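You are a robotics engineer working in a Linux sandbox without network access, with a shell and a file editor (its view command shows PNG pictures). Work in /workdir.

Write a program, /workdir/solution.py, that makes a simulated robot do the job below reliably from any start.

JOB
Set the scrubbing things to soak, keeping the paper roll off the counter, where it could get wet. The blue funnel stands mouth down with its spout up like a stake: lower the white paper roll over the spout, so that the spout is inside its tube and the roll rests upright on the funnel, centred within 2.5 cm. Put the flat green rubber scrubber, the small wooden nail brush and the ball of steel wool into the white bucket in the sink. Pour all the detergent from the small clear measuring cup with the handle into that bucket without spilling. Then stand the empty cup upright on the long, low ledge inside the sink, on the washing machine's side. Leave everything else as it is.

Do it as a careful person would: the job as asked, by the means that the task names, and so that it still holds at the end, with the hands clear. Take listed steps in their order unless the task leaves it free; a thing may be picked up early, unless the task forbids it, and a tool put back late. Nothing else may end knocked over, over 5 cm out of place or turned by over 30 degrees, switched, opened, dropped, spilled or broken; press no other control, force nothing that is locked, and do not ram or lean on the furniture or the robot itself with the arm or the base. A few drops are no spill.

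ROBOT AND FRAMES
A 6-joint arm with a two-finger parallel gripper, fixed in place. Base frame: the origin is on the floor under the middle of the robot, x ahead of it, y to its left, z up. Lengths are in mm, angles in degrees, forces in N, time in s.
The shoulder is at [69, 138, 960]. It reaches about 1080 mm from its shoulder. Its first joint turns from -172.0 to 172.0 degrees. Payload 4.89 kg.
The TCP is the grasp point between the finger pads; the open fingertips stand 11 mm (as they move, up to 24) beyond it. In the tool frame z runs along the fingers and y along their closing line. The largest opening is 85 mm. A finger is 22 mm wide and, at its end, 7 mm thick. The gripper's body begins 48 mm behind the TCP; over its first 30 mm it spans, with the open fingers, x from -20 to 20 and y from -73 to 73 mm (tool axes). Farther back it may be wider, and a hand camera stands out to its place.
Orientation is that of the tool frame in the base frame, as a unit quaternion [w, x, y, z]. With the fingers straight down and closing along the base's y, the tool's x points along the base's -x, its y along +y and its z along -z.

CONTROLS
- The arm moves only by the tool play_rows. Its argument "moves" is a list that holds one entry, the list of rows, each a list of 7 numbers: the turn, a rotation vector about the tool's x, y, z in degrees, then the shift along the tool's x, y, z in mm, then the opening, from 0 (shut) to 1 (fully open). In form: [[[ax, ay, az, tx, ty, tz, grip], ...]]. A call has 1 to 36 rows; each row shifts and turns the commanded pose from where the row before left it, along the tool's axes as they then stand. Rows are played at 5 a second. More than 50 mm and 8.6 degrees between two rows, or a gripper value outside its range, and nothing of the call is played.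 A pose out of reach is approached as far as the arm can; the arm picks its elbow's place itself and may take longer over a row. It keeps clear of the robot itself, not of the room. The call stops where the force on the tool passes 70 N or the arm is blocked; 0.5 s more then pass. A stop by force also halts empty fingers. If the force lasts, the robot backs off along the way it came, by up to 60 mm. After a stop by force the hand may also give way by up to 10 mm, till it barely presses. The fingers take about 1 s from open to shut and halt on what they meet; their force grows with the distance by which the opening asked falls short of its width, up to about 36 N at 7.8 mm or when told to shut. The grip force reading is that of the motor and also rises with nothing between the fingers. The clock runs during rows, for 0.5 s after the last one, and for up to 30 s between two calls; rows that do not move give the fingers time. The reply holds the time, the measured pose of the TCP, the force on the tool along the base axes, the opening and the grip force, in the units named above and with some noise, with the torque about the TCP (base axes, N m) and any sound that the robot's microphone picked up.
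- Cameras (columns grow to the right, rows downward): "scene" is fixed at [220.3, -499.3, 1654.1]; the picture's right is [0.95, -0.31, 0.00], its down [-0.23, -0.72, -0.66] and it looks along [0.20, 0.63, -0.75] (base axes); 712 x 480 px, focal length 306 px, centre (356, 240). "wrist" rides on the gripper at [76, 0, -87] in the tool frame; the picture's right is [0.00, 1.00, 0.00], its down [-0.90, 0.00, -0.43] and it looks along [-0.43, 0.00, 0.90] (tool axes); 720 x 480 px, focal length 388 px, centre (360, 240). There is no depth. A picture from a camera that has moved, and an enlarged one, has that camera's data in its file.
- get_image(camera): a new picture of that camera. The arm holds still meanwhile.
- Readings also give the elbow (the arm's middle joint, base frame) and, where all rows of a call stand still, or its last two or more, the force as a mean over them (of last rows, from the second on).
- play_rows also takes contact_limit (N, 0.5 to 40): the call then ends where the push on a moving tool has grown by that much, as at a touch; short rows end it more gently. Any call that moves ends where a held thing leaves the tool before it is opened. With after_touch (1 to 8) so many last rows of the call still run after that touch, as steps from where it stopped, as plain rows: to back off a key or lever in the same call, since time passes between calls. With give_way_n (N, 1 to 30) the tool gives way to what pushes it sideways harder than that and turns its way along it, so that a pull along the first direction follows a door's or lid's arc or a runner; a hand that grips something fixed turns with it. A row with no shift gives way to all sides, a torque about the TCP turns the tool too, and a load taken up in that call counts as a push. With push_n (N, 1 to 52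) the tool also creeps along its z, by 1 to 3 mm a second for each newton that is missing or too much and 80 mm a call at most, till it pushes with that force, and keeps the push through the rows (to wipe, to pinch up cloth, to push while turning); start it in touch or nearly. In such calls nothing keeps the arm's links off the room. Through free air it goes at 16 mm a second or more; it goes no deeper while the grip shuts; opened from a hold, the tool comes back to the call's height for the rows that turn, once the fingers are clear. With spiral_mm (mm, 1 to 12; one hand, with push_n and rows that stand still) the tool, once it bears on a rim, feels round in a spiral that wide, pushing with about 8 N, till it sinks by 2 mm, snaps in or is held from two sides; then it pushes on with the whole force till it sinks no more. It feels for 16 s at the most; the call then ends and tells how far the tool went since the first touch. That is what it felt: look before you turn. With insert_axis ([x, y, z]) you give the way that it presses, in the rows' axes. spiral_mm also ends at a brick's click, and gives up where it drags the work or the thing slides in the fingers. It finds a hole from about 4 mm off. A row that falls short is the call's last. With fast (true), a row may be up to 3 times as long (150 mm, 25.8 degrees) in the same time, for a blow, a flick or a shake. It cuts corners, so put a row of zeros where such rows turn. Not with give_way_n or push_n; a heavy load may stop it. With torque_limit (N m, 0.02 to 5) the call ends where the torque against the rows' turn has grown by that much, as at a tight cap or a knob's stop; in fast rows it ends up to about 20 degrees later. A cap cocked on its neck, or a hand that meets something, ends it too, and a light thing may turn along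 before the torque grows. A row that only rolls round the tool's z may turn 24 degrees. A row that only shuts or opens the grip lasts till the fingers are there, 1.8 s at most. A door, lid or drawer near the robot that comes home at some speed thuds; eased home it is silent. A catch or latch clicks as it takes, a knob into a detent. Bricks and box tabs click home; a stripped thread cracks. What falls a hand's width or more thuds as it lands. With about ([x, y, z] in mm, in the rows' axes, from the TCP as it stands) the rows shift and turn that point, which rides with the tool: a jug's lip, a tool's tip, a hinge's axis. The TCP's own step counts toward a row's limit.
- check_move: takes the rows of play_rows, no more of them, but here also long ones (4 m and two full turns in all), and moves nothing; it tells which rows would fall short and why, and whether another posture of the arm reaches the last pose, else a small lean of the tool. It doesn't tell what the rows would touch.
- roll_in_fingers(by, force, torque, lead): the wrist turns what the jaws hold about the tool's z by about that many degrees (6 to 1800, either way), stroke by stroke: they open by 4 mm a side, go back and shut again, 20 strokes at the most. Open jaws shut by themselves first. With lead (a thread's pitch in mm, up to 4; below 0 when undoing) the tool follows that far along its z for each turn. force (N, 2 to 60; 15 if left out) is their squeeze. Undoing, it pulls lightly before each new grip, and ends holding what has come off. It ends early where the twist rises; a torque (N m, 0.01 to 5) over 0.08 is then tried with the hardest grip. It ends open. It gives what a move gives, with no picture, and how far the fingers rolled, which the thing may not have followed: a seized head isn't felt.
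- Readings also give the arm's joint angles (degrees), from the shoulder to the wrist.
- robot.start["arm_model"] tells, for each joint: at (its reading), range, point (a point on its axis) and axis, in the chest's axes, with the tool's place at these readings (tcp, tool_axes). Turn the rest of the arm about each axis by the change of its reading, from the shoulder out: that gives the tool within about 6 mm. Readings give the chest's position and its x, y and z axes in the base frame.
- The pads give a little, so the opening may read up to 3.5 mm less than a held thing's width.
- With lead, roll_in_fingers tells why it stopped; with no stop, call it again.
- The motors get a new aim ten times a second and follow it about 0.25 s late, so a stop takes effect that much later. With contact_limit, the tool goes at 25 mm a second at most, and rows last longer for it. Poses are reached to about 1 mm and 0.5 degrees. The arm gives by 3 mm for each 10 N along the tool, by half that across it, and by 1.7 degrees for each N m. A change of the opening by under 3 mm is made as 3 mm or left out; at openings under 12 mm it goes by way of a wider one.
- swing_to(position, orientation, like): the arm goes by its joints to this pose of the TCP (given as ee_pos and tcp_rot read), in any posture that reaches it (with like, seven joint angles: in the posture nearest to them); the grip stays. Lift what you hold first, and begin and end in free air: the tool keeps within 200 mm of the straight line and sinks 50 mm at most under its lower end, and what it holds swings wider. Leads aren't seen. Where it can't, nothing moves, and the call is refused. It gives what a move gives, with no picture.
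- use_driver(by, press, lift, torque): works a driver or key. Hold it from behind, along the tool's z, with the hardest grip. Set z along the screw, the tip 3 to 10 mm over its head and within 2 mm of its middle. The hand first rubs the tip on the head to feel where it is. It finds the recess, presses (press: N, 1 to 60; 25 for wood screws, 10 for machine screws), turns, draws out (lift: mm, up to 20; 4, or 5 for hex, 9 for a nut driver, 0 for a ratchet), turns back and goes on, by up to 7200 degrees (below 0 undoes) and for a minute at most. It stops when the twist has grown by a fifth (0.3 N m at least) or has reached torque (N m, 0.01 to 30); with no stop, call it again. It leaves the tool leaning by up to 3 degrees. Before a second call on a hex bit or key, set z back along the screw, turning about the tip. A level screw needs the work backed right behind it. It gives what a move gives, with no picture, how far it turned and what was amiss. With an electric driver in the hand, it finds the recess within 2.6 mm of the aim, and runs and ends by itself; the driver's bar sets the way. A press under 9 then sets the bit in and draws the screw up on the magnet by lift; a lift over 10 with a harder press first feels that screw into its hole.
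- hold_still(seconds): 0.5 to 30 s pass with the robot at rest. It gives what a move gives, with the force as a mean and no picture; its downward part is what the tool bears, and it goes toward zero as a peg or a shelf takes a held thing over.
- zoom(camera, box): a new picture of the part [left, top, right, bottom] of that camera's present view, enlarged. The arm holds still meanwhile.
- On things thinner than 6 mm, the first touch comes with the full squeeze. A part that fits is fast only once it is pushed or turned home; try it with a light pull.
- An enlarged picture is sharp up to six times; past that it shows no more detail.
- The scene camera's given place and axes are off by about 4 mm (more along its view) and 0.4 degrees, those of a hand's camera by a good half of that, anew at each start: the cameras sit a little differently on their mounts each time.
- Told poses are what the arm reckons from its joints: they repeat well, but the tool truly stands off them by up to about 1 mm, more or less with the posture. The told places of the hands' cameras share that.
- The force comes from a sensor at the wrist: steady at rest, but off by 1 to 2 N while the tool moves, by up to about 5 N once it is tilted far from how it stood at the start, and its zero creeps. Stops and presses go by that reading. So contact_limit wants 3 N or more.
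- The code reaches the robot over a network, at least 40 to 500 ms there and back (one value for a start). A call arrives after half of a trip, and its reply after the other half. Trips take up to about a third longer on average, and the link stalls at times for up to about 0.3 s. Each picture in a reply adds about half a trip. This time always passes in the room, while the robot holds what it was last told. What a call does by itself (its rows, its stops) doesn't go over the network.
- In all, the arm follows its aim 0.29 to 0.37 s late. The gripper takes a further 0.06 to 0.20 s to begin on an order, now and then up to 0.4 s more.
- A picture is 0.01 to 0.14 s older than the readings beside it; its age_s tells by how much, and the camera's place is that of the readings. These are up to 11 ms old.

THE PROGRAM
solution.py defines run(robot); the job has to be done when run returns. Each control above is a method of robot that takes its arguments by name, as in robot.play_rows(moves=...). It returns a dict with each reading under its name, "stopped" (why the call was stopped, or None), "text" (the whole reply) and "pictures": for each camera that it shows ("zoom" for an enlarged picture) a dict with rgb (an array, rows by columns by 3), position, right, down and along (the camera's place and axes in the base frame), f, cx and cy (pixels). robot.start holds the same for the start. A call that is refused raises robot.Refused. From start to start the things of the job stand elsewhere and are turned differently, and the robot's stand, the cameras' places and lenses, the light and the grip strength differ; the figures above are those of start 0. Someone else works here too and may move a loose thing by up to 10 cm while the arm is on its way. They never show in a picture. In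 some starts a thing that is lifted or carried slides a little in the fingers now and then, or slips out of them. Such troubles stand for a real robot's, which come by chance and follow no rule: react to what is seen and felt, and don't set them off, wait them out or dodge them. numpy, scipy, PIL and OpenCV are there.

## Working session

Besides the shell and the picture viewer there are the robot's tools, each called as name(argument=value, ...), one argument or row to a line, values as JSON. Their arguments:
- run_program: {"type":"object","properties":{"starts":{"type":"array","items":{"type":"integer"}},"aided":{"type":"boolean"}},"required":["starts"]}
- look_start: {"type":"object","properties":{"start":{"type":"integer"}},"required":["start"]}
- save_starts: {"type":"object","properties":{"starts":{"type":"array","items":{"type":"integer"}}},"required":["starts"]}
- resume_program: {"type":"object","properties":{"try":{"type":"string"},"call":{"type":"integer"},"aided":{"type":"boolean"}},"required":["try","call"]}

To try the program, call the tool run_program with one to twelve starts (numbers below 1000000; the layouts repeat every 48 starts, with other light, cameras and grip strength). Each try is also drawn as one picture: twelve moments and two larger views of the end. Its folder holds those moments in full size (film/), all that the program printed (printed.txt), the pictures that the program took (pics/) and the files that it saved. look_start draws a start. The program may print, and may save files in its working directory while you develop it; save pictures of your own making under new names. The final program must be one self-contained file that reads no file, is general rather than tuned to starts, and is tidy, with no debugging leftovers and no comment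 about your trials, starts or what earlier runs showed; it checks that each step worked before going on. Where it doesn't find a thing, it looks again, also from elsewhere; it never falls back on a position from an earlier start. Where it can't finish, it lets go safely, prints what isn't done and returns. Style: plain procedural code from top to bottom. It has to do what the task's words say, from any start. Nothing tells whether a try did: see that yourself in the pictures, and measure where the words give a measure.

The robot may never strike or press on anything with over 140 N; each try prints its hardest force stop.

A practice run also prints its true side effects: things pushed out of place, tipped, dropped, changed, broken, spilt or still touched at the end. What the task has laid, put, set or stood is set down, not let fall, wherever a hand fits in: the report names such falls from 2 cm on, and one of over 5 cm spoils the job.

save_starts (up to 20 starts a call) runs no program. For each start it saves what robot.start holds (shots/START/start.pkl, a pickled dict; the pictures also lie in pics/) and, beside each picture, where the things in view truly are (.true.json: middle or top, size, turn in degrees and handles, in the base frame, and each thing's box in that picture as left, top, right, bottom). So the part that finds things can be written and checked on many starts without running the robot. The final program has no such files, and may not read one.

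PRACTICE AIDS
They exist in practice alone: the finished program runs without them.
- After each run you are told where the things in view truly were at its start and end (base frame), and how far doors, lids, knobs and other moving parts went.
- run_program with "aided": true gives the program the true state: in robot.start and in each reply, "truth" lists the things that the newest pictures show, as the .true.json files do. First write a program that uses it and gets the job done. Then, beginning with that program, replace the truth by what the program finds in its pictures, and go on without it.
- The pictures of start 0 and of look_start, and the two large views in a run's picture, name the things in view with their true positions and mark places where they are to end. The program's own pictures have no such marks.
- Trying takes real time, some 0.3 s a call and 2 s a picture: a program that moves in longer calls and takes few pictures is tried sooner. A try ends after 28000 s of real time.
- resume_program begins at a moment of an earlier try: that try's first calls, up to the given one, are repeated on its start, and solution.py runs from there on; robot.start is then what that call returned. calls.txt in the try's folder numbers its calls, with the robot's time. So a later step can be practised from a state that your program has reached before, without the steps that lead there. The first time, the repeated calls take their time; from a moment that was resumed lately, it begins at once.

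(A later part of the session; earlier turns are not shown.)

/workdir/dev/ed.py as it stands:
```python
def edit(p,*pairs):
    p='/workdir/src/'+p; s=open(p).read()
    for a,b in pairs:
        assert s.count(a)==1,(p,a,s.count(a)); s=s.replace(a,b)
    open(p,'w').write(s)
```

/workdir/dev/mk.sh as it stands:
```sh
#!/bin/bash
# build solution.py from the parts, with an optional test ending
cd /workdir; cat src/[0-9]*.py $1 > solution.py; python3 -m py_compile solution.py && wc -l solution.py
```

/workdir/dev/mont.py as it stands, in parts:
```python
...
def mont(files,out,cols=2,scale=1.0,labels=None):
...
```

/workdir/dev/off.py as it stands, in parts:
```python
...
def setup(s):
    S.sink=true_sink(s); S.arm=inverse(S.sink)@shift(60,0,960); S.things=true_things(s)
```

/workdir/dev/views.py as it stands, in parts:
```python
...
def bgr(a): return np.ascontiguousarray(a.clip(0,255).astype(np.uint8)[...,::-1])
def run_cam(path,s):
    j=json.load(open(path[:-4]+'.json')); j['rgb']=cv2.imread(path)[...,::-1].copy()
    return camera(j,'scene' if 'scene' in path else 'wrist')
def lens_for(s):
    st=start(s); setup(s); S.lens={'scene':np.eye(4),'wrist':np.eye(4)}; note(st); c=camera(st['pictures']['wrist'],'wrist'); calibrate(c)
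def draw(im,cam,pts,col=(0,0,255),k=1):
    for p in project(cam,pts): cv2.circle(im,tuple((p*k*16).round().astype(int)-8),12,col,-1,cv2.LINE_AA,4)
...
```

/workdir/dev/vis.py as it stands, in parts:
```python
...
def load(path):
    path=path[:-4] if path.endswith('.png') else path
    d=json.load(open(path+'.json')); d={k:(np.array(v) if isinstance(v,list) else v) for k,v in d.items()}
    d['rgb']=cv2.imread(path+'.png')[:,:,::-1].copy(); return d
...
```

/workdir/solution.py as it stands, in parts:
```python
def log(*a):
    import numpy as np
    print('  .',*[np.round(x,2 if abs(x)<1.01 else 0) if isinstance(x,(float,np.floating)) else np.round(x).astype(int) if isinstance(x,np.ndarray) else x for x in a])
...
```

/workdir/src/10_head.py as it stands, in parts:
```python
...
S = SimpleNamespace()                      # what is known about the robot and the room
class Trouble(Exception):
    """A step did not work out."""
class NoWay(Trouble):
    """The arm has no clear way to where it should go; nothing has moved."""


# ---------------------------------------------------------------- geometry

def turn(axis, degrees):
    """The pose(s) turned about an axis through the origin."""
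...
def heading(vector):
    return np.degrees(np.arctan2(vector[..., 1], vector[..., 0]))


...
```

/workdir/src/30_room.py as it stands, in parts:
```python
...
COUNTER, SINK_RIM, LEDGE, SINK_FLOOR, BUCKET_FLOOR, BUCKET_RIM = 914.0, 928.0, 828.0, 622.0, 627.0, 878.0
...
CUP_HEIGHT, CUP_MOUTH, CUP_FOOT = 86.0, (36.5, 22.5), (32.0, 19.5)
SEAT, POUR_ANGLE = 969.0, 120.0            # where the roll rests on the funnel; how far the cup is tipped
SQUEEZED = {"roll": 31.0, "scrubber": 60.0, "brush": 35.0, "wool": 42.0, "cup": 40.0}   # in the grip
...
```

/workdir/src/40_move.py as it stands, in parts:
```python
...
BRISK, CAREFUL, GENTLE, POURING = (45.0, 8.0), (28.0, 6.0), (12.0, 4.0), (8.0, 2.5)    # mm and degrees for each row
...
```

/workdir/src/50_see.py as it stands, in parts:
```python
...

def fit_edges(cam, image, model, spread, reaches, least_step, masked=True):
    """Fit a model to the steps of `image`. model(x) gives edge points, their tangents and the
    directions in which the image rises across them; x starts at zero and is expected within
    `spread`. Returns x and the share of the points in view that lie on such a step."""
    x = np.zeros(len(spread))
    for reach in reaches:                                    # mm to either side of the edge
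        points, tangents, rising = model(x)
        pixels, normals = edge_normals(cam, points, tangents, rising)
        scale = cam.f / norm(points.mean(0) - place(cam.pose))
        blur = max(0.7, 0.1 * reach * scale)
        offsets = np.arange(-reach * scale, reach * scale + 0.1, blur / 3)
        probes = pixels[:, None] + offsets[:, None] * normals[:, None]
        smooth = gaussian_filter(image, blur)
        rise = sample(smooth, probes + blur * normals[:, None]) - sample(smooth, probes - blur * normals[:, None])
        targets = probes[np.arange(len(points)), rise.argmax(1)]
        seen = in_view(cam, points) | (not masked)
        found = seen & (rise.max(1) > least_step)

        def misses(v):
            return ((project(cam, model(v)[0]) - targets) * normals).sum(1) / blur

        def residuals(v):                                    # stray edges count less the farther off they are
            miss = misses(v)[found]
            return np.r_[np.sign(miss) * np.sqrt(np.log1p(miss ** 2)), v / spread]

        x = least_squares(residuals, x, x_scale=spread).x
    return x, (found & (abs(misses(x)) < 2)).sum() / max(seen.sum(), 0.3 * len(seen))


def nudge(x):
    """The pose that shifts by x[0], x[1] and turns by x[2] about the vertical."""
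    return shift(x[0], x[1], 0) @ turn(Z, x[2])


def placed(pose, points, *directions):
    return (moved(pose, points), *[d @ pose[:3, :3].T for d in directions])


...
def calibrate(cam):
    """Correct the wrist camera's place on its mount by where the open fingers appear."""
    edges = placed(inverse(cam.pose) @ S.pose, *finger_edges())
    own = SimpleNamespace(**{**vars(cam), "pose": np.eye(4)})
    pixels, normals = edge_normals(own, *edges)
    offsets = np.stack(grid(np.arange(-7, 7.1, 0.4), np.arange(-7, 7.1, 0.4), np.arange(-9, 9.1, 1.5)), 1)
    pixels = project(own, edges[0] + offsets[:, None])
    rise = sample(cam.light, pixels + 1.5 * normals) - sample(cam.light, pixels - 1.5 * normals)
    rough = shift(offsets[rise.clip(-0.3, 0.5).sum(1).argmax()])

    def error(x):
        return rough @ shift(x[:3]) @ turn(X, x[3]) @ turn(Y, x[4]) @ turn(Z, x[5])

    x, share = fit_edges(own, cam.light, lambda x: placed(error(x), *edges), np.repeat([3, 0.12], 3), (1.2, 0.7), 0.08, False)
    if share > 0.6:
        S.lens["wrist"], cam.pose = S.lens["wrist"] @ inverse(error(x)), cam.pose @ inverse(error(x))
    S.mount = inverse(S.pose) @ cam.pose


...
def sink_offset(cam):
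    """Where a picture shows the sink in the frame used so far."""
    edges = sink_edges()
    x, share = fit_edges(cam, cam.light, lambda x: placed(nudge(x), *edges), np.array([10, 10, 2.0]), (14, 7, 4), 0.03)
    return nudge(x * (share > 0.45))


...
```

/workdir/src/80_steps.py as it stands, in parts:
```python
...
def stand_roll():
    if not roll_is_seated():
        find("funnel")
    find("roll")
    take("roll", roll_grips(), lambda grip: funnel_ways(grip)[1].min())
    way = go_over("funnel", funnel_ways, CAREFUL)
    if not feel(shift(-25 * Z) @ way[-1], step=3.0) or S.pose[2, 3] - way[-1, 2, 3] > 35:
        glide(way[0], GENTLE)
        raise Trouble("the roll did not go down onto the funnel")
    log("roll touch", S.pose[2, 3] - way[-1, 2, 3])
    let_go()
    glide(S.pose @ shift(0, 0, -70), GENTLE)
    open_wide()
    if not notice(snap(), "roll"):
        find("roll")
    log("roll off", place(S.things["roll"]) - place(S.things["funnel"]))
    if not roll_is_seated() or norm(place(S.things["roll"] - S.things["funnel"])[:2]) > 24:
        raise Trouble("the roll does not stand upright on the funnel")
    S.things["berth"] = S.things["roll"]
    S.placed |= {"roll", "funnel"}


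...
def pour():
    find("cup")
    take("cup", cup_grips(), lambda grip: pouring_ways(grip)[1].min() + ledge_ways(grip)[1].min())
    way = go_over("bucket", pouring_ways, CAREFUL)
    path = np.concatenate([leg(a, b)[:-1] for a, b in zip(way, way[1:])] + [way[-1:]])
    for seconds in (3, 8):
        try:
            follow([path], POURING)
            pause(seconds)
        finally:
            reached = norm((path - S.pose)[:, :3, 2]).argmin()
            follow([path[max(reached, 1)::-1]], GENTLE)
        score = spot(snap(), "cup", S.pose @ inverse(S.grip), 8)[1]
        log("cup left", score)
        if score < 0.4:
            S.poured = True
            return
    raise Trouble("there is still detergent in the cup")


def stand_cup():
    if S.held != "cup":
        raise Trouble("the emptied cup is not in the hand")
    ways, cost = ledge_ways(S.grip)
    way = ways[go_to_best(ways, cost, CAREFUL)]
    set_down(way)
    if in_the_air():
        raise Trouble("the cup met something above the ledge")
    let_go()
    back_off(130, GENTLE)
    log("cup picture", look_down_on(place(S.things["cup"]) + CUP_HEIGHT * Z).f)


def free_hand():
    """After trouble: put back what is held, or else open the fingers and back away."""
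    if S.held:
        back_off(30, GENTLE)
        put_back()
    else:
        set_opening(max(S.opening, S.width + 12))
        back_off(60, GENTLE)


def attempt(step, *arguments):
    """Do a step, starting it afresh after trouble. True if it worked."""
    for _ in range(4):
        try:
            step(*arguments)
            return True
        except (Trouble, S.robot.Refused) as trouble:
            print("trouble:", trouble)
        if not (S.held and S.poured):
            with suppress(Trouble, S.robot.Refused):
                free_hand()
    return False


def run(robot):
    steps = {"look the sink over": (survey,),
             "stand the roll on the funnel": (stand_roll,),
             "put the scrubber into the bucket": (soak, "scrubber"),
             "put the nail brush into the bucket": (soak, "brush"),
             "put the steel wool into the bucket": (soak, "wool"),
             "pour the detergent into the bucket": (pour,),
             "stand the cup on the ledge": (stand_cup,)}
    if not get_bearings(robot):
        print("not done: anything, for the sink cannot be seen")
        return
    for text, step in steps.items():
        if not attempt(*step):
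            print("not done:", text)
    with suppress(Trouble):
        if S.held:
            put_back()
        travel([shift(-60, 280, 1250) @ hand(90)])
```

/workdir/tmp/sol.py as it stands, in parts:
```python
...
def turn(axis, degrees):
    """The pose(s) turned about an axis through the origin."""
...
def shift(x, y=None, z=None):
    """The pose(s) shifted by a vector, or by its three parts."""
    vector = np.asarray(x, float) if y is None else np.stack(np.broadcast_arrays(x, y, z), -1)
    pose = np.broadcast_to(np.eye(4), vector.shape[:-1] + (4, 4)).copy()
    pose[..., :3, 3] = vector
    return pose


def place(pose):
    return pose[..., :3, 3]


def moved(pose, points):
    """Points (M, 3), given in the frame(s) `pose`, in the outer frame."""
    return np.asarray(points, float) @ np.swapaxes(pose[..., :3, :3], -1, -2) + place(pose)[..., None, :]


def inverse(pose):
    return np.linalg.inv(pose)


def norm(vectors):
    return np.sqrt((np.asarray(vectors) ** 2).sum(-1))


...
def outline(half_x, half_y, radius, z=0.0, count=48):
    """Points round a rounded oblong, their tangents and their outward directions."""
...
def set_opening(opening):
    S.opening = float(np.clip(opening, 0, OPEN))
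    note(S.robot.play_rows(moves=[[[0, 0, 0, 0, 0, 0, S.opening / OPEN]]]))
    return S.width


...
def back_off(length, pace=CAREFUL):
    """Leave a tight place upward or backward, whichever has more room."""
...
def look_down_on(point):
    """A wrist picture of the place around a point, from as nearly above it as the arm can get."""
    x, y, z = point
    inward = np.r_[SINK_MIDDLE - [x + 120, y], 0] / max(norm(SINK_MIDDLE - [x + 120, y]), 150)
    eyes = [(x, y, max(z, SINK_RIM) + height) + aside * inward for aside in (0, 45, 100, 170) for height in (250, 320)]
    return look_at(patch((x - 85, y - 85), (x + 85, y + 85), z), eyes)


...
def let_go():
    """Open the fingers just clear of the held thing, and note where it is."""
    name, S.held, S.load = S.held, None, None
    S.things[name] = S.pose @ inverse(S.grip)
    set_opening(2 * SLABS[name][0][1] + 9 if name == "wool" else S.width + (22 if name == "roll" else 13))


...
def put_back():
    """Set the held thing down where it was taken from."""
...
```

View /workdir/tmp/m.png

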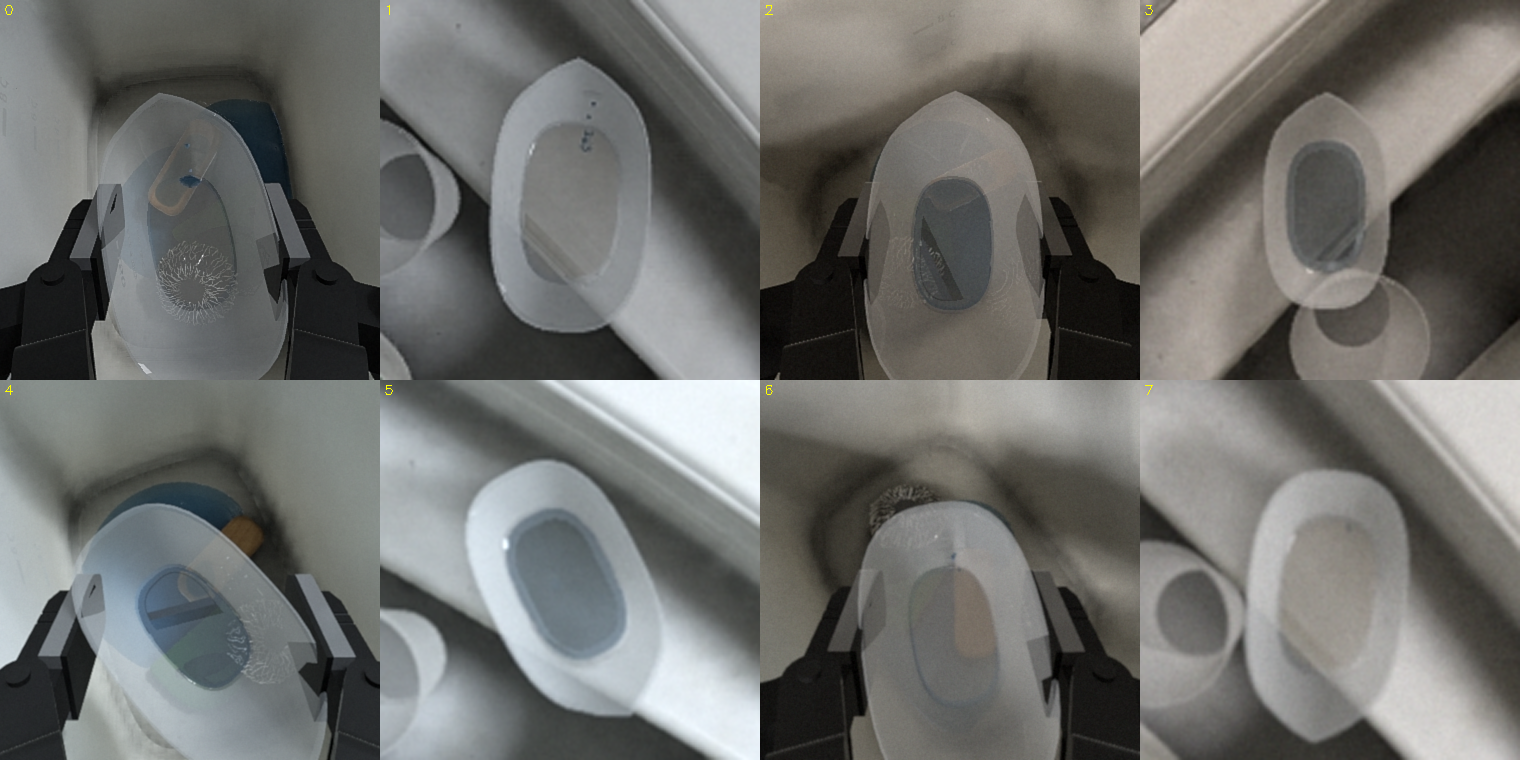

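```bash
cd /workdir/dev; python3 - <<'E'
from ed import edit
edit('50_see.py',('''def fit_edges(cam, image, model, spread, reaches, least_step, masked=True):
    """Fit a model to the steps of `image`. model(x) gives edge points, their tangents and the
    directions in which the image rises across them; x starts at zero and is expected within
    `spread`. Returns x and the share of the points in view that lie on such a step."""
''','''def fit_edges(cam, model, spread, reaches, least_step, masked=True, signed=True):
    """Fit a model to a picture's steps in brightness. model(x) gives edge points, their tangents
    and the directions toward their brighter side; x starts at zero and is expected within
    `spread`. Returns x and the share of the points in view that lie on such a step."""
'''),("gaussian_filter(image, blur)\n        rise","gaussian_filter(cam.light, blur)\n        rise"),
("        targets = probes[np","        rise = rise if signed else abs(rise)\n        targets = probes[np"),
("fit_edges(own, cam.light, lambda","fit_edges(own, lambda"),("fit_edges(cam, cam.light, lambda","fit_edges(cam, lambda"))
E
cat > t23.py <<'E'
from views import *
ims=[]
for s in (1,11,20,29):
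    lens_for(s)
    f=sorted(glob.glob(f'/workdir/runs/022_start{s}/pics/*_wrist.png'))[-1]; cam=run_cam(f,s)
    edges=outline(*CUP_MOUTH,20,CUP_HEIGHT); R=[]
    for x,y,yaw in product((0,-40,40,-80,80),(8,),range(0,180,15)):
        pose=shift(x,y,LEDGE)@turn(Z,yaw)
        v,sh=fit_edges(cam,lambda x:placed(pose@nudge(x),*edges),np.array([8,8,8.]),(9,4,2),0.02,signed=False)
        R.append((round(sh,2),x,yaw,pose@nudge(v)))
    R.sort(key=lambda r:-r[0]); print(s,[r[:3] for r in R[:6]],[r[:3] for r in R if r[1]!=R[0][1]][:3],place(R[0][3]))
    im=cv2.resize(bgr(cam.rgb),None,fx=3,fy=3); draw(im,cam,moved(R[0][3],edges[0]),k=3); ims.append(im[360:840,840:1320])
mont(ims,'../tmp/m.png',4,.8)
E
python3 t23.py
```

```text
1 [(np.float64(0.73), 0, 135), (np.float64(0.69), 0, 150), (np.float64(0.65), 0, 105), (np.float64(0.62), 0, 120), (np.float64(0.54), -80, 0), (np.float64(0.54), 80, 15)] [(np.float64(0.54), -80, 0), (np.float64(0.54), 80, 15), (np.float64(0.5), -80, 15)] [ -4.1  10.1 828. ]
11 [(np.float64(0.71), 0, 30), (np.float64(0.71), -40, 15), (np.float64(0.69), 0, 45), (np.float64(0.65), 0, 60), (np.float64(0.62), -40, 165), (np.float64(0.62), -80, 165)] [(np.float64(0.71), -40, 15), (np.float64(0.62), -40, 165), (np.float64(0.62), -80, 165)] [  4.6  11.  828. ]
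20 [(np.float64(0.79), 0, 120), (np.float64(0.75), 0, 165), (np.float64(0.71), 0, 135), (np.float64(0.71), 0, 150), (np.float64(0.67), 0, 105), (np.float64(0.55), -80, 15)] [(np.float64(0.55), -80, 15), (np.float64(0.55), -80, 150), (np.float64(0.54), -80, 0)] [ -1.5   2.6 828. ]
29 [(np.float64(0.73), 0, 120), (np.float64(0.71), 0, 135), (np.float64(0.67), 0, 150), (np.float64(0.65), 0, 105), (np.float64(0.62), 0, 90), (np.float64(0.54), -80, 0)] [(np.float64(0.54), -80, 0), (np.float64(0.54), -80, 150), (np.float64(0.49), -80, 30)] [ -1.5   7.8 828. ]
```

View /workdir/tmp/m.png

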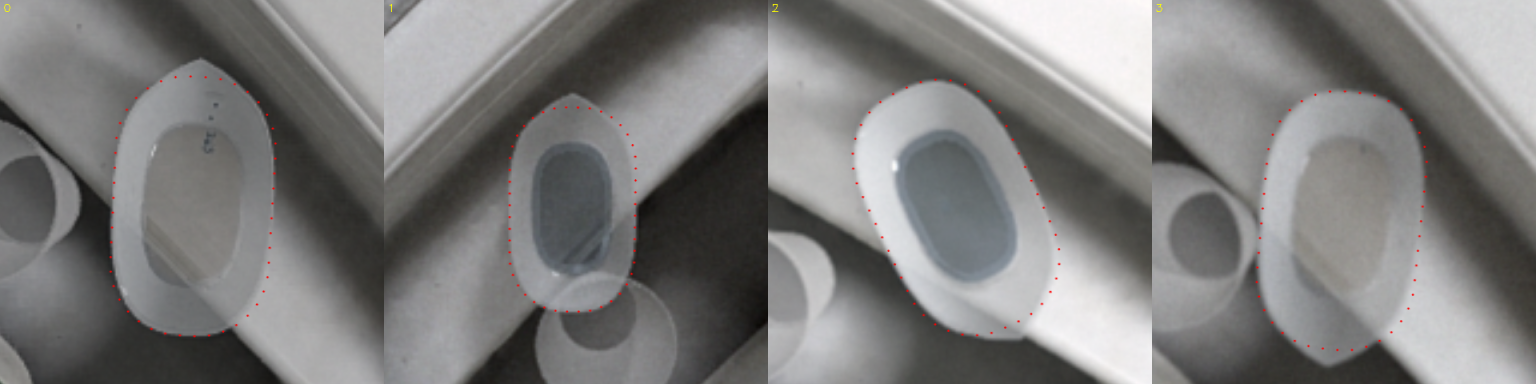

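```bash
cd /workdir/dev; python3 - <<'E'
from ed import edit
edit('50_see.py',(", masked=True, signed=True):",", masked=True):"),("        rise = rise if signed else abs(rise)\n",""))
E
cat > t23.py <<'E'
from views import *
ims=[]
for s in (1,11,20,29):
    lens_for(s)
    f=sorted(glob.glob(f'/workdir/runs/022_start{s}/pics/*_wrist.png'))[-1]; cam=run_cam(f,s)
    mouth,foot=outline(*CUP_MOUTH,20,CUP_HEIGHT),outline(*CUP_FOOT,18,3)
    edges=[np.vstack(p) for p in zip((mouth[0],mouth[1],-mouth[2]),foot)]; R=[]
    for x,y,yaw in product((0,-40,40,-80,80),(8,),range(0,180,15)):
        pose=shift(x,y,LEDGE)@turn(Z,yaw)
        v,sh=fit_edges(cam,lambda x:placed(pose@nudge(x),*edges),np.array([8,8,8.]),(9,5,4),0.03)
        R.append((float(round(sh,2)),x,yaw,pose@nudge(v)))
    R.sort(key=lambda r:-r[0]); print(s,[r[:3] for r in R[:5]],[r[:3] for r in R if r[1]!=R[0][1]][:3],place(R[0][3]))
    im=cv2.resize(bgr(cam.rgb),None,fx=3,fy=3); draw(im,cam,moved(R[0][3],edges[0]),k=3); ims.append(im[360:840,840:1320])
mont(ims,'../tmp/m.png',4,.8)
E
python3 t23.py
```

```text
1 [(0.44, 0, 105), (0.44, 0, 120), (0.43, 0, 135), (0.43, 0, 150), (0.27, 0, 165)] [(0.24, 80, 45), (0.21, 80, 30), (0.2, 40, 45)] [ -4.5   9.8 828. ]
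11 [(0.52, 0, 45), (0.52, 0, 60), (0.52, 0, 75), (0.5, 0, 30), (0.47, 0, 15)] [(0.25, 80, 0), (0.25, 80, 150), (0.24, -40, 165)] [  3.7  11.  828. ]
20 [(0.38, 0, 120), (0.36, 0, 135), (0.36, 0, 165), (0.34, 0, 150), (0.33, 0, 105)] [(0.22, -40, 15), (0.21, 80, 165), (0.2, -80, 0)] [ -1.9   2.6 828. ]
29 [(0.47, 0, 90), (0.47, 0, 105), (0.47, 0, 120), (0.47, 0, 135), (0.46, 0, 150)] [(0.25, 80, 15), (0.21, -40, 0), (0.19, -40, 150)] [ -1.8   7.5 828. ]
```

View /workdir/tmp/m.png

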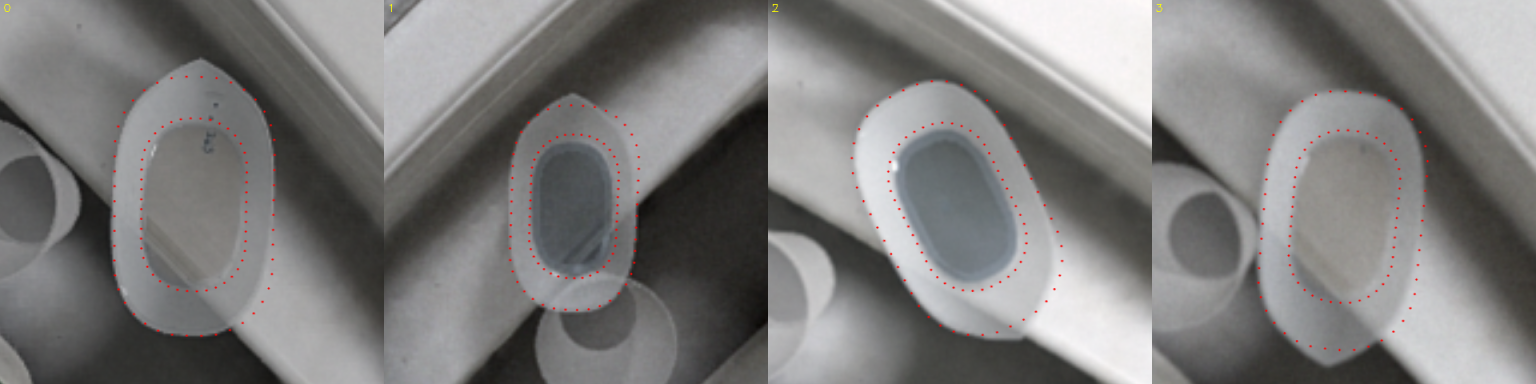

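```bash
cd /workdir/dev; sed -i 's/outline(\*CUP_MOUTH,20,CUP_HEIGHT),outline(\*CUP_FOOT,18,3)/outline(36,21.8,20,CUP_HEIGHT),outline(29,17,15,3)/' t23.py; python3 t23.py
python3 - <<'E'
from ed import edit
s=open('../src/80_steps.py').read()
edit('80_steps.py',
('''    let_go()
    back_off(130, GENTLE)
    log("cup picture", look_down_on(place(S.things["cup"]) + CUP_HEIGHT * Z).f)
''','''    let_go()
    back_off(130, GENTLE)
    if not cup_stands():
        raise Hopeless("the cup cannot be seen upright on the ledge")
'''),
('''def stand_cup():
    if S.held != "cup":
        raise Trouble("the emptied cup is not in the hand")
''','''def cup_stands():
    """Whether a look from above shows the cup's mouth over its bottom where it was set down."""
    pose = shift(*place(S.things["cup"])[:2], LEDGE) @ turn(Z, heading(S.things["cup"][:3, 0]))
    points, tangents, outward = outline(36, 21.8, 20, CUP_HEIGHT)
    edges = [np.vstack(pair) for pair in zip((points, tangents, -outward), outline(29, 17, 15, 3))]
    cam = look_down_on(place(pose) + CUP_HEIGHT * Z)
    shares = [fit_edges(cam, lambda x: placed(pose @ shift(along * X) @ nudge(x), *edges), np.full(3, 8.0), (9, 5, 4), 0.03)[1]
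              for along in (0, -12, 12)]
    log("cup stands", *shares)
    return max(shares) > 0.35


def stand_cup():
    if not (S.held == "cup" and S.poured):
        raise Hopeless("the emptied cup is not in the hand")
'''),
("for seconds in (3, 8):","for seconds in (15, 25):"),
(s[s.index("def attempt("):s.index("def run(")],'''def attempt(step, *arguments):
    """Do a step, starting it afresh after trouble. True if it worked."""
    for _ in range(4):
        try:
            if S.held and not S.poured:
                put_back()
            step(*arguments)
            return True
        except (Trouble, S.robot.Refused) as trouble:
            print("trouble:", trouble)
            if isinstance(trouble, Hopeless):
                break
        with suppress(Trouble, S.robot.Refused):
            get_clear()
    return False


'''),
(s[s.index("def free_hand("):s.index("def attempt(")],'''def get_clear():
    """After trouble: loosen the fingers if they hold nothing, and back away."""
    if not S.held:
        set_opening(max(S.opening, S.width + 12))
    back_off(30 if S.held else 60, GENTLE)


'''))
edit('10_head.py',('''nothing has moved."""
''','''nothing has moved."""


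class Hopeless(Trouble):
    """Trying the step again would not help."""
'''))
edit('30_room.py',("969.0, 120.0","969.0, 130.0"))
E
export OMP_NUM_THREADS=1; (python3 t8.py $(seq 0 17) > ../tmp/a.txt &  python3 t8.py $(seq 18 35) > ../tmp/b.txt; wait); cat ../tmp/a.txt ../tmp/b.txt | sed 's/| scr.*| cup/| cup/'; grep -h NONE ../tmp/[ab].txt; ./mk.sh
```

```text
1 [(0.62, 0, 105), (0.62, 0, 120), (0.62, 0, 135), (0.6, 0, 150), (0.57, 0, 165)] [(0.2, 40, 165), (0.2, -80, 45), (0.2, 80, 150)] [ -3.6   9.9 828. ]
11 [(0.75, 0, 75), (0.73, 0, 15), (0.72, 0, 30), (0.72, 0, 45), (0.72, 0, 60)] [(0.3, -40, 0), (0.27, -40, 15), (0.26, -40, 165)] [  5.  11. 828.]
20 [(0.81, 0, 135), (0.79, 0, 150), (0.78, 0, 120), (0.78, 0, 165), (0.74, 0, 105)] [(0.27, 80, 15), (0.26, -40, 0), (0.25, 80, 30)] [ -1.3   2.6 828. ]
29 [(0.65, 0, 105), (0.64, 0, 120), (0.64, 0, 135), (0.62, 0, 150), (0.57, 0, 90)] [(0.23, 80, 15), (0.2, 80, 0), (0.18, 40, 0)] [ -0.6   7.7 828. ]
0 | rol c0.0 g79 t0 | cup c5.9 g8 t50 y45 p0.4 l2.7 11s
1 | rol c0.3 g83 t12 | cup c6.0 g8 t40 y75 p3.2 l1.6 10s
2 | rol c0.3 g64 t12 | cup c6.8 g7 t40 y30 p2.7 l1.1 11s
3 | rol c0.3 g43 t12 | cup c5.5 g8 t50 y60 p0.6 l2.8 10s
4 | rol c0.3 g102 t12 | cup c6.4 g7 t40 y30 p2.7 l0.6 11s
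5 | rol c0.0 g101 t0 | cup c5.5 g6 t50 y15 p0.7 l1.4 11s
6 | rol c1.2 g86 t24 | cup c4.1 g8 t50 y90 p0.6 l2.9 11s
7 | rol c0.3 g83 t12 | cup c5.0 g8 t50 y90 p0.7 l3.7 8s
8 | rol c2.5 g88 t35 | cup c4.7 g8 t50 y75 p0.7 l2.7 8s
9 | rol c2.5 g61 t35 | cup c7.6 g7 t40 y30 p3.2 l1.3 9s
10 | rol c0.3 g81 t12 | cup c4.7 g8 t50 y75 p0.7 l2.7 9s
11 | rol c2.5 g30 t35 | cup c4.2 g8 t50 y90 p0.7 l2.9 11s
12 | rol c4.2 g56 t45 | cup c5.0 g8 t50 y90 p1.5 l2.9 10s
13 | rol c0.3 g77 t12 | cup c6.0 g8 t40 y75 p3.2 l1.6 11s
14 | rol c0.0 g82 t0 | cup c6.6 g7 t40 y30 p2.7 l0.9 10s
15 | rol c6.2 g72 t55 | cup c4.3 g8 t50 y90 p0.7 l3.0 11s
16 | rol c0.0 g70 t0 | cup c6.5 g8 t40 y60 p3.3 l1.2 11s
17 | rol c1.2 g25 t24 | cup c4.8 g8 t50 y75 p0.7 l2.8 10s
18 | rol c2.5 g25 t35 | cup c5.9 g6 t50 y15 p0.7 l1.7 12s
19 | rol c0.0 g72 t0 | cup c5.8 g6 t50 y15 p0.7 l1.7 11s
20 | rol c1.2 g28 t24 | cup c5.9 g5 t50 y0 p0.1 l2.2 9s
21 | rol c4.2 g72 t45 | cup c6.6 g6 t50 y15 p0.7 l2.5 8s
22 | rol c2.5 g72 t35 | cup c7.0 g7 t40 y30 p3.2 l0.6 9s
23 | rol c1.2 g104 t24 | cup c6.0 g8 t40 y75 p3.2 l1.6 11s
24 | rol c1.2 g41 t24 | cup c4.8 g8 t50 y75 p0.7 l2.7 11s
25 | rol c0.0 g21 t0 | cup c4.7 g8 t50 y75 p0.7 l2.7 10s
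26 | rol c2.5 g71 t35 | cup c6.0 g8 t50 y75 p1.9 l2.7 10s
27 | rol c2.5 g52 t35 | cup c6.8 g8 t50 y60 p1.1 l3.6 8s
28 | rol c0.3 g84 t12 | cup c4.4 g8 t50 y90 p0.7 l3.2 11s
29 | rol c0.0 g79 t0 | cup c5.9 g8 t40 y75 p3.1 l1.6 8s
30 | rol c2.5 g37 t35 | cup c5.7 g8 t50 y75 p0.7 l3.7 11s
31 | rol c1.2 g86 t24 | cup c6.2 g7 t50 y30 p0.7 l2.2 7s
32 | rol c4.2 g59 t45 | cup c5.3 g8 t50 y45 p0.4 l2.1 11s
33 | rol c1.2 g83 t24 | cup c4.7 g8 t50 y75 p0.7 l2.7 11s
34 | rol c0.0 g64 t0 | cup c4.2 g8 t50 y90 p0.7 l2.9 9s
35 | rol c2.5 g89 t35 | cup c6.1 g6 t50 y75 p0.7 l2.7 12s
20 | rol c1.2 g28 t24 | scr c1.4 g6 t36 b3 | brush NONE!!! | woo c0.2 g6 t12 b5 | cup c5.9 g5 t50 y0 p0.1 l2.2 9s
1330 solution.py
```

```bash
cd /workdir/dev; python3 - <<'E'
from ed import edit
edit('30_room.py',("969.0, 130.0","969.0, 120.0"))
edit('80_steps.py',("max(shares) > 0.35","max(shares) > 0.42"))
E
export OMP_NUM_THREADS=1; (python3 t8.py $(seq 0 17) > ../tmp/a.txt &  python3 t8.py $(seq 18 35) > ../tmp/b.txt; wait); cat ../tmp/a.txt ../tmp/b.txt | sed 's/| rol.*| cup//; s/ g[0-9]* / /; s/ [0-9]*s$//' | paste - - - ; ./mk.sh
```

```text
0  c3.1 t40 y60 p0.1 l1.0	1  c2.9 t40 y75 p0.1 l1.6	2  c4.0 t40 y15 p0.0 l1.1
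3  c3.5 t40 y60 p0.5 l1.0	4  c3.4 t40 y45 p0.2 l0.6	5  c3.0 t40 y60 p0.0 l1.0
6  c2.5 t40 y90 p0.0 l2.0	7  c2.3 t40 y90 p0.0 l1.8	8  c2.5 t40 y90 p0.0 l2.0
9  c4.2 t40 y15 p0.0 l1.3	10  c2.9 t40 y75 p0.0 l1.6	11  c2.7 t40 y90 p0.7 l1.6
12  c2.6 t40 y90 p0.5 l1.6	13  c2.8 t40 y75 p0.0 l1.6	14  c3.5 t40 y45 p0.0 l0.9
15  c2.7 t40 y90 p0.0 l2.2	16  c3.4 t40 y60 p0.2 l1.2	17  c2.8 t40 y75 p0.0 l1.6
18  c2.8 t40 y75 p0.0 l1.6	19  c3.9 t40 y45 p0.7 l0.6	20  c3.3 t40 y45 p0.0 l0.6
21  c4.2 t40 y30 p0.5 l0.6	22  c3.8 t40 y30 p0.0 l0.6	23  c2.8 t40 y75 p0.0 l1.6
24  c2.8 t40 y75 p0.0 l1.6	25  c2.3 t40 y75 p0.0 l1.1	26  c2.8 t40 y75 p0.5 l1.1
27  c2.4 t40 y90 p0.0 l1.9	28  c2.7 t40 y90 p0.0 l2.2	29  c2.8 t40 y75 p0.0 l1.6
30  c2.8 t40 y75 p0.0 l1.6	31  c4.3 t40 y30 p0.5 l0.6	32  c3.5 t40 y45 p0.3 l0.6
33  c2.9 t40 y75 p0.0 l1.6	34  c2.5 t40 y90 p0.0 l2.0	35  c3.1 t40 y60 p0.0 l1.1
1330 solution.py
```

run_program(
  starts=[11,20,2],
)

```text
start 11: the program ran to its end; ended at 520 s after 224 calls; force stops 0; side effects: none; picture: runs/029_start11/film.png
truly, at the start (base frame, mm): kitchen roll middle [171.0, -564.0, 1029.0], turned 129.0 degrees; funnel middle [443.0, -788.0, 976.0], turned -103.0 degrees; silicone scrubber middle [904.0, -347.0, 935.0], turned -135.0 degrees; bucket middle [559.0, -329.0, 751.0], turned -46.0 degrees; nail brush middle [653.0, 91.0, 931.0], turned 57.0 degrees; steel scourer middle [699.0, -11.0, 931.0], turned 177.0 degrees; measuring cup middle [866.0, -122.0, 957.0], turned -178.0 degrees; sink ledge top [348.0, -501.0, 828.0], turned -135.0 degrees
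truly, at the end (base frame, mm): kitchen roll middle [441.0, -776.0, 1086.0], turned -112.0 degrees; funnel middle [443.0, -788.0, 976.0], turned -103.0 degrees; silicone scrubber middle [517.0, -311.0, 633.0], turned 74.0 degrees; bucket middle [559.0, -329.0, 751.0], turned -46.0 degrees; nail brush middle [496.0, -251.0, 652.0], turned -90.0 degrees; steel scourer middle [702.0, -14.0, 931.0], turned 175.0 degrees; measuring cup middle [357.0, -497.0, 871.0], turned -1.0 degrees; sink ledge top [348.0, -501.0, 828.0], turned -135.0 degrees; swivel spout middle [708.0, -443.0, 1019.0], turned to 35.5 degrees (shut -35.0, open 60.0); bucket handle middle [653.0, -427.0, 886.0], turned to -0.0 degrees (shut 0.0, open 164.0); night light middle [880.0, -59.0, 1216.0], turned -45.0 degrees; cold tap handle middle [744.0, -496.0, 969.0], turned to 0.0 degrees (shut 0.0, open 80.0)
truly, parts that move: hand soap pump slides from 0 (shut) to 9 (open) mm: -0 at the start, -0 to -0 on the way, -0 at the end; castile soap pump slides from 0 (shut) to 9 (open) mm: -0 at the start, -0 to -0 on the way, -0 at the end; swivel spout turns from -35 (shut) to 60 (open) degrees: 35.5 at the start, 35.5 to 35.5 on the way, 35.5 at the end; cold tap handle turns from 0 (shut) to 80 (open) degrees: 0 at the start, 0 to 0 on the way, 0 at the end; bucket handle turns from 0 (shut) to 164 (open) degrees: -0 at the start, -0 to -0 on the way, -0 at the end; hot tap handle turns from 0 (shut) to 80 (open) degrees: 0 at the start, 0 to 0 on the way, 0 at the end; soil level dial turns from 0 (shut) to 114 (open) degrees: 76 at the start, 76 to 76 on the way, 76 at the end; wash temperature dial turns from 0 (shut) to 114 (open) degrees: 76 at the start, 76 to 76 on the way, 76 at the end
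  . roll touch 9.0
  . roll off [-9 -3 55]
  . scrubber touch -1.0 limit 4
  . scrubber in bucket 0.93 [  3   2 -19]
  . brush touch 5.0 limit 14
  . brush in bucket 0.9 [-10   9 -36]
  . wool touch 47.0 limit 0
trouble: the hand met something above the bucket's floor
  . wool touch 7.0 limit 30
  . wool touch 47.0 limit 0
trouble: the hand met something above the bucket's floor
  . wool touch 9.0 limit 30
  . wool touch 47.0 limit 0
trouble: the hand met something above the bucket's floor
  . wool touch 8.0 limit 30
  . wool touch 46.0 limit 0
trouble: the hand met something above the bucket's floor
not done: put the steel wool into the bucket
  . wool touch 7.0 limit 30
  . cup left 0.0
  . cup touch -3.0 limit 30
  . cup stands 0.78 0.77 0.78

start 20: the program ran to its end; ended at 361 s after 151 calls; force stops 0; side effects: none; picture: runs/029_start20/film.png
truly, at the start (base frame, mm): kitchen roll middle [464.0, -532.0, 1029.0], turned 96.0 degrees; funnel middle [712.0, -509.0, 976.0], turned 40.0 degrees; silicone scrubber middle [835.0, 144.0, 935.0], turned -90.0 degrees; bucket middle [603.0, -54.0, 751.0], turned -84.0 degrees; nail brush middle [414.0, 307.0, 931.0], turned -8.0 degrees; steel scourer middle [622.0, 279.0, 931.0], turned -12.0 degrees; measuring cup middle [755.0, 297.0, 957.0], turned 156.0 degrees; sink ledge top [550.0, -358.0, 828.0], turned -90.0 degrees; night light middle [614.0, 330.0, 1216.0], turned 0.0 degrees; outlet test button middle [613.0, 343.0, 1168.0], slid to -0.0 (shut 0.0, open 2.0)
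truly, at the end (base frame, mm): kitchen roll middle [707.0, -516.0, 1086.0], turned -153.0 degrees; funnel middle [711.0, -509.0, 976.0], turned 40.0 degrees; silicone scrubber middle [566.0, -12.0, 633.0], turned 130.0 degrees; bucket middle [603.0, -54.0, 751.0], turned -84.0 degrees; nail brush middle [590.0, 15.0, 657.0], turned 119.0 degrees; steel scourer middle [584.0, -85.0, 643.0], turned -39.0 degrees; measuring cup middle [550.0, -357.0, 871.0], turned 0.0 degrees; sink ledge top [550.0, -358.0, 828.0], turned -90.0 degrees; swivel spout middle [764.0, -63.0, 1019.0], turned to 35.5 degrees (shut -35.0, open 60.0); bucket handle middle [617.0, -189.0, 886.0], turned to -0.0 degrees (shut 0.0, open 164.0); cold tap handle middle [827.0, -75.0, 969.0], turned to 0.0 degrees (shut 0.0, open 80.0); hand soap pump middle [725.0, -348.0, 976.0], slid to -0.0 (shut 0.0, open 9.0)
truly, parts that move: outlet test button slides from 0 (shut) to 2 (open) mm: -0 at the start, -0 to -0 on the way, -0 at the end; hand soap pump slides from 0 (shut) to 9 (open) mm: -0 at the start, -0 to -0 on the way, -0 at the end; castile soap pump slides from 0 (shut) to 9 (open) mm: -0 at the start, -0 to -0 on the way, -0 at the end; swivel spout turns from -35 (shut) to 60 (open) degrees: 35.5 at the start, 35.5 to 35.5 on the way, 35.5 at the end; cold tap handle turns from 0 (shut) to 80 (open) degrees: 0 at the start, 0 to 0 on the way, 0 at the end; bucket handle turns from 0 (shut) to 164 (open) degrees: -0 at the start, -0 to -0 on the way, -0 at the end; hot tap handle turns from 0 (shut) to 80 (open) degrees: 0 at the start, 0 to 0 on the way, 0 at the end; soil level dial turns from 0 (shut) to 114 (open) degrees: 76 at the start, 76 to 76 on the way, 76 at the end
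  . roll touch 7.0
  . roll off [ 7 -1 55]
  . scrubber touch -5.0 limit 14
  . scrubber in bucket 0.94 [-4  0 -9]
  . brush touch 18.0 limit 20
  . brush in bucket 0.56 [ -7  -1 -29]
  . wool touch -3.0 limit 8
  . wool in bucket 0.64 [ -4  -5 -19]
  . cup left 0.0
  . cup touch -4.0 limit 18
  . cup stands 0.71 0.7 0.72

start 2: the program ran to its end; ended at 336 s after 138 calls; force stops 0; side effects: none; picture: runs/029_start2/film.png
truly, at the start (base frame, mm): kitchen roll middle [414.0, -481.0, 1029.0], turned 47.0 degrees; funnel middle [661.0, -476.0, 976.0], turned 66.0 degrees; silicone scrubber middle [885.0, 194.0, 935.0], turned -90.0 degrees; bucket middle [653.0, -21.0, 751.0], turned -84.0 degrees; nail brush middle [418.0, 302.0, 931.0], turned 120.0 degrees; steel scourer middle [535.0, 343.0, 931.0], turned -177.0 degrees; measuring cup middle [879.0, 320.0, 957.0], turned 163.0 degrees; sink ledge top [600.0, -308.0, 828.0], turned -90.0 degrees
truly, at the end (base frame, mm): kitchen roll middle [657.0, -486.0, 1085.0], turned 30.0 degrees; funnel middle [668.0, -475.0, 976.0], turned 66.0 degrees; silicone scrubber middle [632.0, 48.0, 633.0], turned 17.0 degrees; bucket middle [653.0, -21.0, 751.0], turned -84.0 degrees; nail brush middle [647.0, -86.0, 643.0], turned 37.0 degrees; steel scourer middle [636.0, 59.0, 657.0], turned -163.0 degrees; measuring cup middle [597.0, -297.0, 871.0], turned 19.0 degrees; sink ledge top [600.0, -308.0, 828.0], turned -90.0 degrees; swivel spout middle [814.0, -13.0, 1019.0], turned to 35.5 degrees (shut -35.0, open 60.0); bucket handle middle [667.0, -156.0, 886.0], turned to -0.0 degrees (shut 0.0, open 164.0); cold tap handle middle [877.0, -25.0, 969.0], turned to 0.0 degrees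 (shut 0.0, open 80.0)
truly, parts that move: hand soap pump slides from 0 (shut) to 9 (open) mm: -0 at the start, -0 to -0 on the way, -0 at the end; castile soap pump slides from 0 (shut) to 9 (open) mm: -0 at the start, -0 to -0 on the way, -0 at the end; swivel spout turns from -35 (shut) to 60 (open) degrees: 35.5 at the start, 35.5 to 35.5 on the way, 35.5 at the end; cold tap handle turns from 0 (shut) to 80 (open) degrees: 0 at the start, 0 to 0 on the way, 0 at the end; bucket handle turns from 0 (shut) to 164 (open) degrees: -0 at the start, -0 to -0 on the way, -0 at the end; hot tap handle turns from 0 (shut) to 80 (open) degrees: 0 at the start, 0 to 0 on the way, 0 at the end; soil level dial turns from 0 (shut) to 114 (open) degrees: 76 at the start, 76 to 76 on the way, 76 at the end; wash temperature dial turns from 0 (shut) to 114 (open) degrees: 76 at the start, 76 to 76 on the way, 76 at the end
  . roll touch 7.0
  . roll off [-5 -5 55]
  . scrubber touch -8.0 limit 28
  . scrubber in bucket 0.95 [ -3  -3 -16]
  . brush touch 7.0 limit 16
  . brush in bucket 0.92 [ -9  -9 -30]
  . wool touch 10.0 limit 22
  . wool in bucket 0.5 [-13   6 -28]
  . cup left 0.0
  . cup touch -7.0 limit 14
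  . cup stands 0.75 0.74 0.74
```

```bash
cd /workdir/dev; cat > t24.py <<'E'
from views import *
ims=[]
for s in (11,20,2):
    fs=sorted(glob.glob(f'/workdir/runs/029_start{s}/pics/*_wrist.png'))
    ims+=[cv2.resize(cv2.imread(fs[-1])[120:280,280:440],(380,380),interpolation=cv2.INTER_CUBIC)]
    setup(s); B=[f for f in fs if (lambda j: j['position'][2]>1280 and norm(moved(inverse(S.sink),[j['position']])[0,:2]-place(S.things['bucket'])[:2])<125)(json.load(open(f[:-4]+'.json')))]
    ims+=[cv2.resize(cv2.imread(B[-1])[110:310,260:460],(380,380),interpolation=cv2.INTER_CUBIC)]
mont(ims[::2]+ims[1::2],'../tmp/m.png',3,1)
E
python3 t24.py
```

```text
(no output)
```

View /workdir/tmp/m.png

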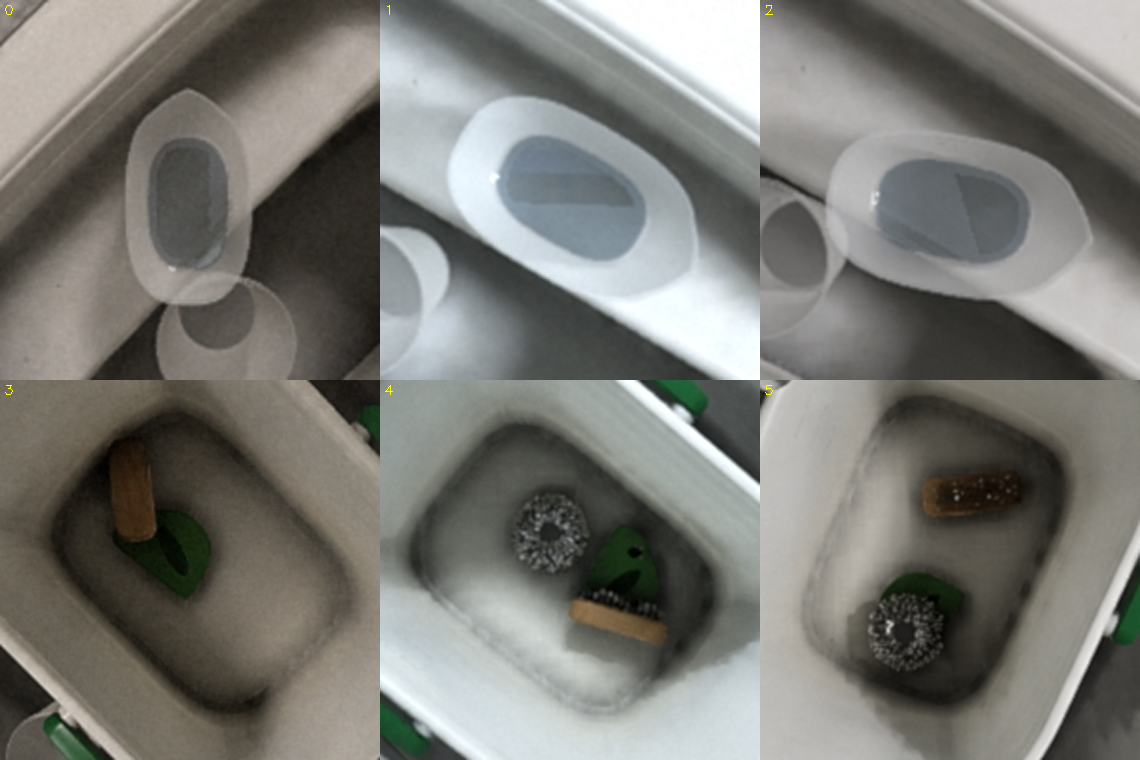

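```bash
cd /workdir; grep -n -A6 -B3 hold_still runs/029_start2/calls.txt | tail -32; cp solution.py tmp/full_029.py; cat > solution.py <<'E'
import numpy as np
from scipy.spatial.transform import Rotation
def run(robot):
    r=robot.hold_still(seconds=1)
    w,x,y,z=r["tcp_rot"]; R=Rotation.from_quat([x,y,z,w]).as_matrix()
    up=R.T@np.array([0,0,1.0])
    robot.play_rows(moves=[[[0,0,0,*(up*20),0]]*5])
    robot.zoom(camera="wrist",box=[210,170,510,420])
    for n in (2,3,4,3):
        r=robot.play_rows(moves=[[[0,-5,0,0,0,0,0]]*n]); robot.hold_still(seconds=3); print(r["tcp_rot"],r["stopped"])
        robot.zoom(camera="wrist",box=[210,170,510,420])
E
```

```text
78-78 169.2 s play_rows
79-79 169.2 s get_image
--
93-93 200.8 s get_image
94-94 205.3 s play_rows
95-95 210.6 s play_rows
96:96 211.8 s hold_still
97-97 213.5 s play_rows
98-98 217.3 s play_rows
99-99 218.2 s play_rows
100-100 218.3 s check_move
101-101 220.8 s play_rows
102-102 220.8 s get_image
--
119-119 270.9 s get_image
120-120 278.8 s play_rows
121-121 284.6 s play_rows
122:122 300.2 s hold_still
123-123 304.7 s play_rows
124-124 309.1 s play_rows
125-125 309.2 s get_image
126-126 309.4 s check_move
127-127 313.7 s play_rows
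128-128 315.6 s play_rows
129-129 322.5 s play_rows
130:130 323.6 s hold_still
131-131 324.9 s play_rows
132-132 328.5 s play_rows
133-133 329.3 s play_rows
134-134 329.5 s check_move
135-135 331.3 s play_rows
136-136 331.4 s get_image
```

resume_program(
  try="029_start2",
  call=125,
)

```text
start 2: the program ran to its end; ended at 332 s after 15 calls; force stops 0; side effects: measuring cup tipped; measuring cup is still touched; picture: runs/030_start2/film.png
truly, at the start (base frame, mm): kitchen roll middle [414.0, -481.0, 1029.0], turned 47.0 degrees; funnel middle [661.0, -476.0, 976.0], turned 66.0 degrees; silicone scrubber middle [885.0, 194.0, 935.0], turned -90.0 degrees; bucket middle [653.0, -21.0, 751.0], turned -84.0 degrees; nail brush middle [418.0, 302.0, 931.0], turned 120.0 degrees; steel scourer middle [535.0, 343.0, 931.0], turned -177.0 degrees; measuring cup middle [879.0, 320.0, 957.0], turned 163.0 degrees; sink ledge top [600.0, -308.0, 828.0], turned -90.0 degrees
truly, at the end (base frame, mm): kitchen roll middle [657.0, -486.0, 1085.0], turned 30.0 degrees; funnel middle [668.0, -475.0, 976.0], turned 66.0 degrees; silicone scrubber middle [632.0, 48.0, 633.0], turned 17.0 degrees; bucket middle [653.0, -21.0, 751.0], turned -84.0 degrees; nail brush middle [647.0, -86.0, 643.0], turned 37.0 degrees; steel scourer middle [636.0, 59.0, 657.0], turned -163.0 degrees; measuring cup middle [651.0, 24.0, 972.0], turned -5.0 degrees; sink ledge top [600.0, -308.0, 828.0], turned -90.0 degrees; swivel spout middle [814.0, -13.0, 1019.0], turned to 35.5 degrees (shut -35.0, open 60.0); bucket handle middle [667.0, -156.0, 886.0], turned to -0.0 degrees (shut 0.0, open 164.0); cold tap handle middle [877.0, -25.0, 969.0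], turned to 0.0 degrees (shut 0.0, open 80.0); hot tap handle middle [876.0, 88.0, 969.0], turned to 0.0 degrees (shut 0.0, open 80.0); hand soap pump middle [774.0, -315.0, 976.0], slid to -0.0 (shut 0.0, open 9.0); castile soap pump middle [846.0, -283.0, 980.0], slid to -0.0 (shut 0.0, open 9.0); hand soap bottle middle [775.0, -318.0, 894.0], turned -86.0 degrees; castile soap bottle middle [851.0, -284.0, 897.0], turned -90.0 degrees
truly, parts that move: hand soap pump slides from 0 (shut) to 9 (open) mm: -0 at the start, -0 to -0 on the way, -0 at the end; castile soap pump slides from 0 (shut) to 9 (open) mm: -0 at the start, -0 to -0 on the way, -0 at the end; swivel spout turns from -35 (shut) to 60 (open) degrees: 35.5 at the start, 35.5 to 35.5 on the way, 35.5 at the end; cold tap handle turns from 0 (shut) to 80 (open) degrees: 0 at the start, 0 to 0 on the way, 0 at the end; bucket handle turns from 0 (shut) to 164 (open) degrees: -0 at the start, -0 to -0 on the way, -0 at the end; hot tap handle turns from 0 (shut) to 80 (open) degrees: 0 at the start, 0 to 0 on the way, 0 at the end; soil level dial turns from 0 (shut) to 114 (open) degrees: 76 at the start, 76 to 76 on the way, 76 at the end; left sink cabinet door turns from 0 (shut) to 86 (open) degrees: 0 at the start, 0 to 0 on the way, 0 at the end
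[0.183, 0.684, -0.682, 0.183] None
[0.092, 0.702, -0.701, 0.092] None
[-0.029, 0.708, -0.705, -0.034] None
[-0.123, 0.696, -0.696, -0.124] None
```

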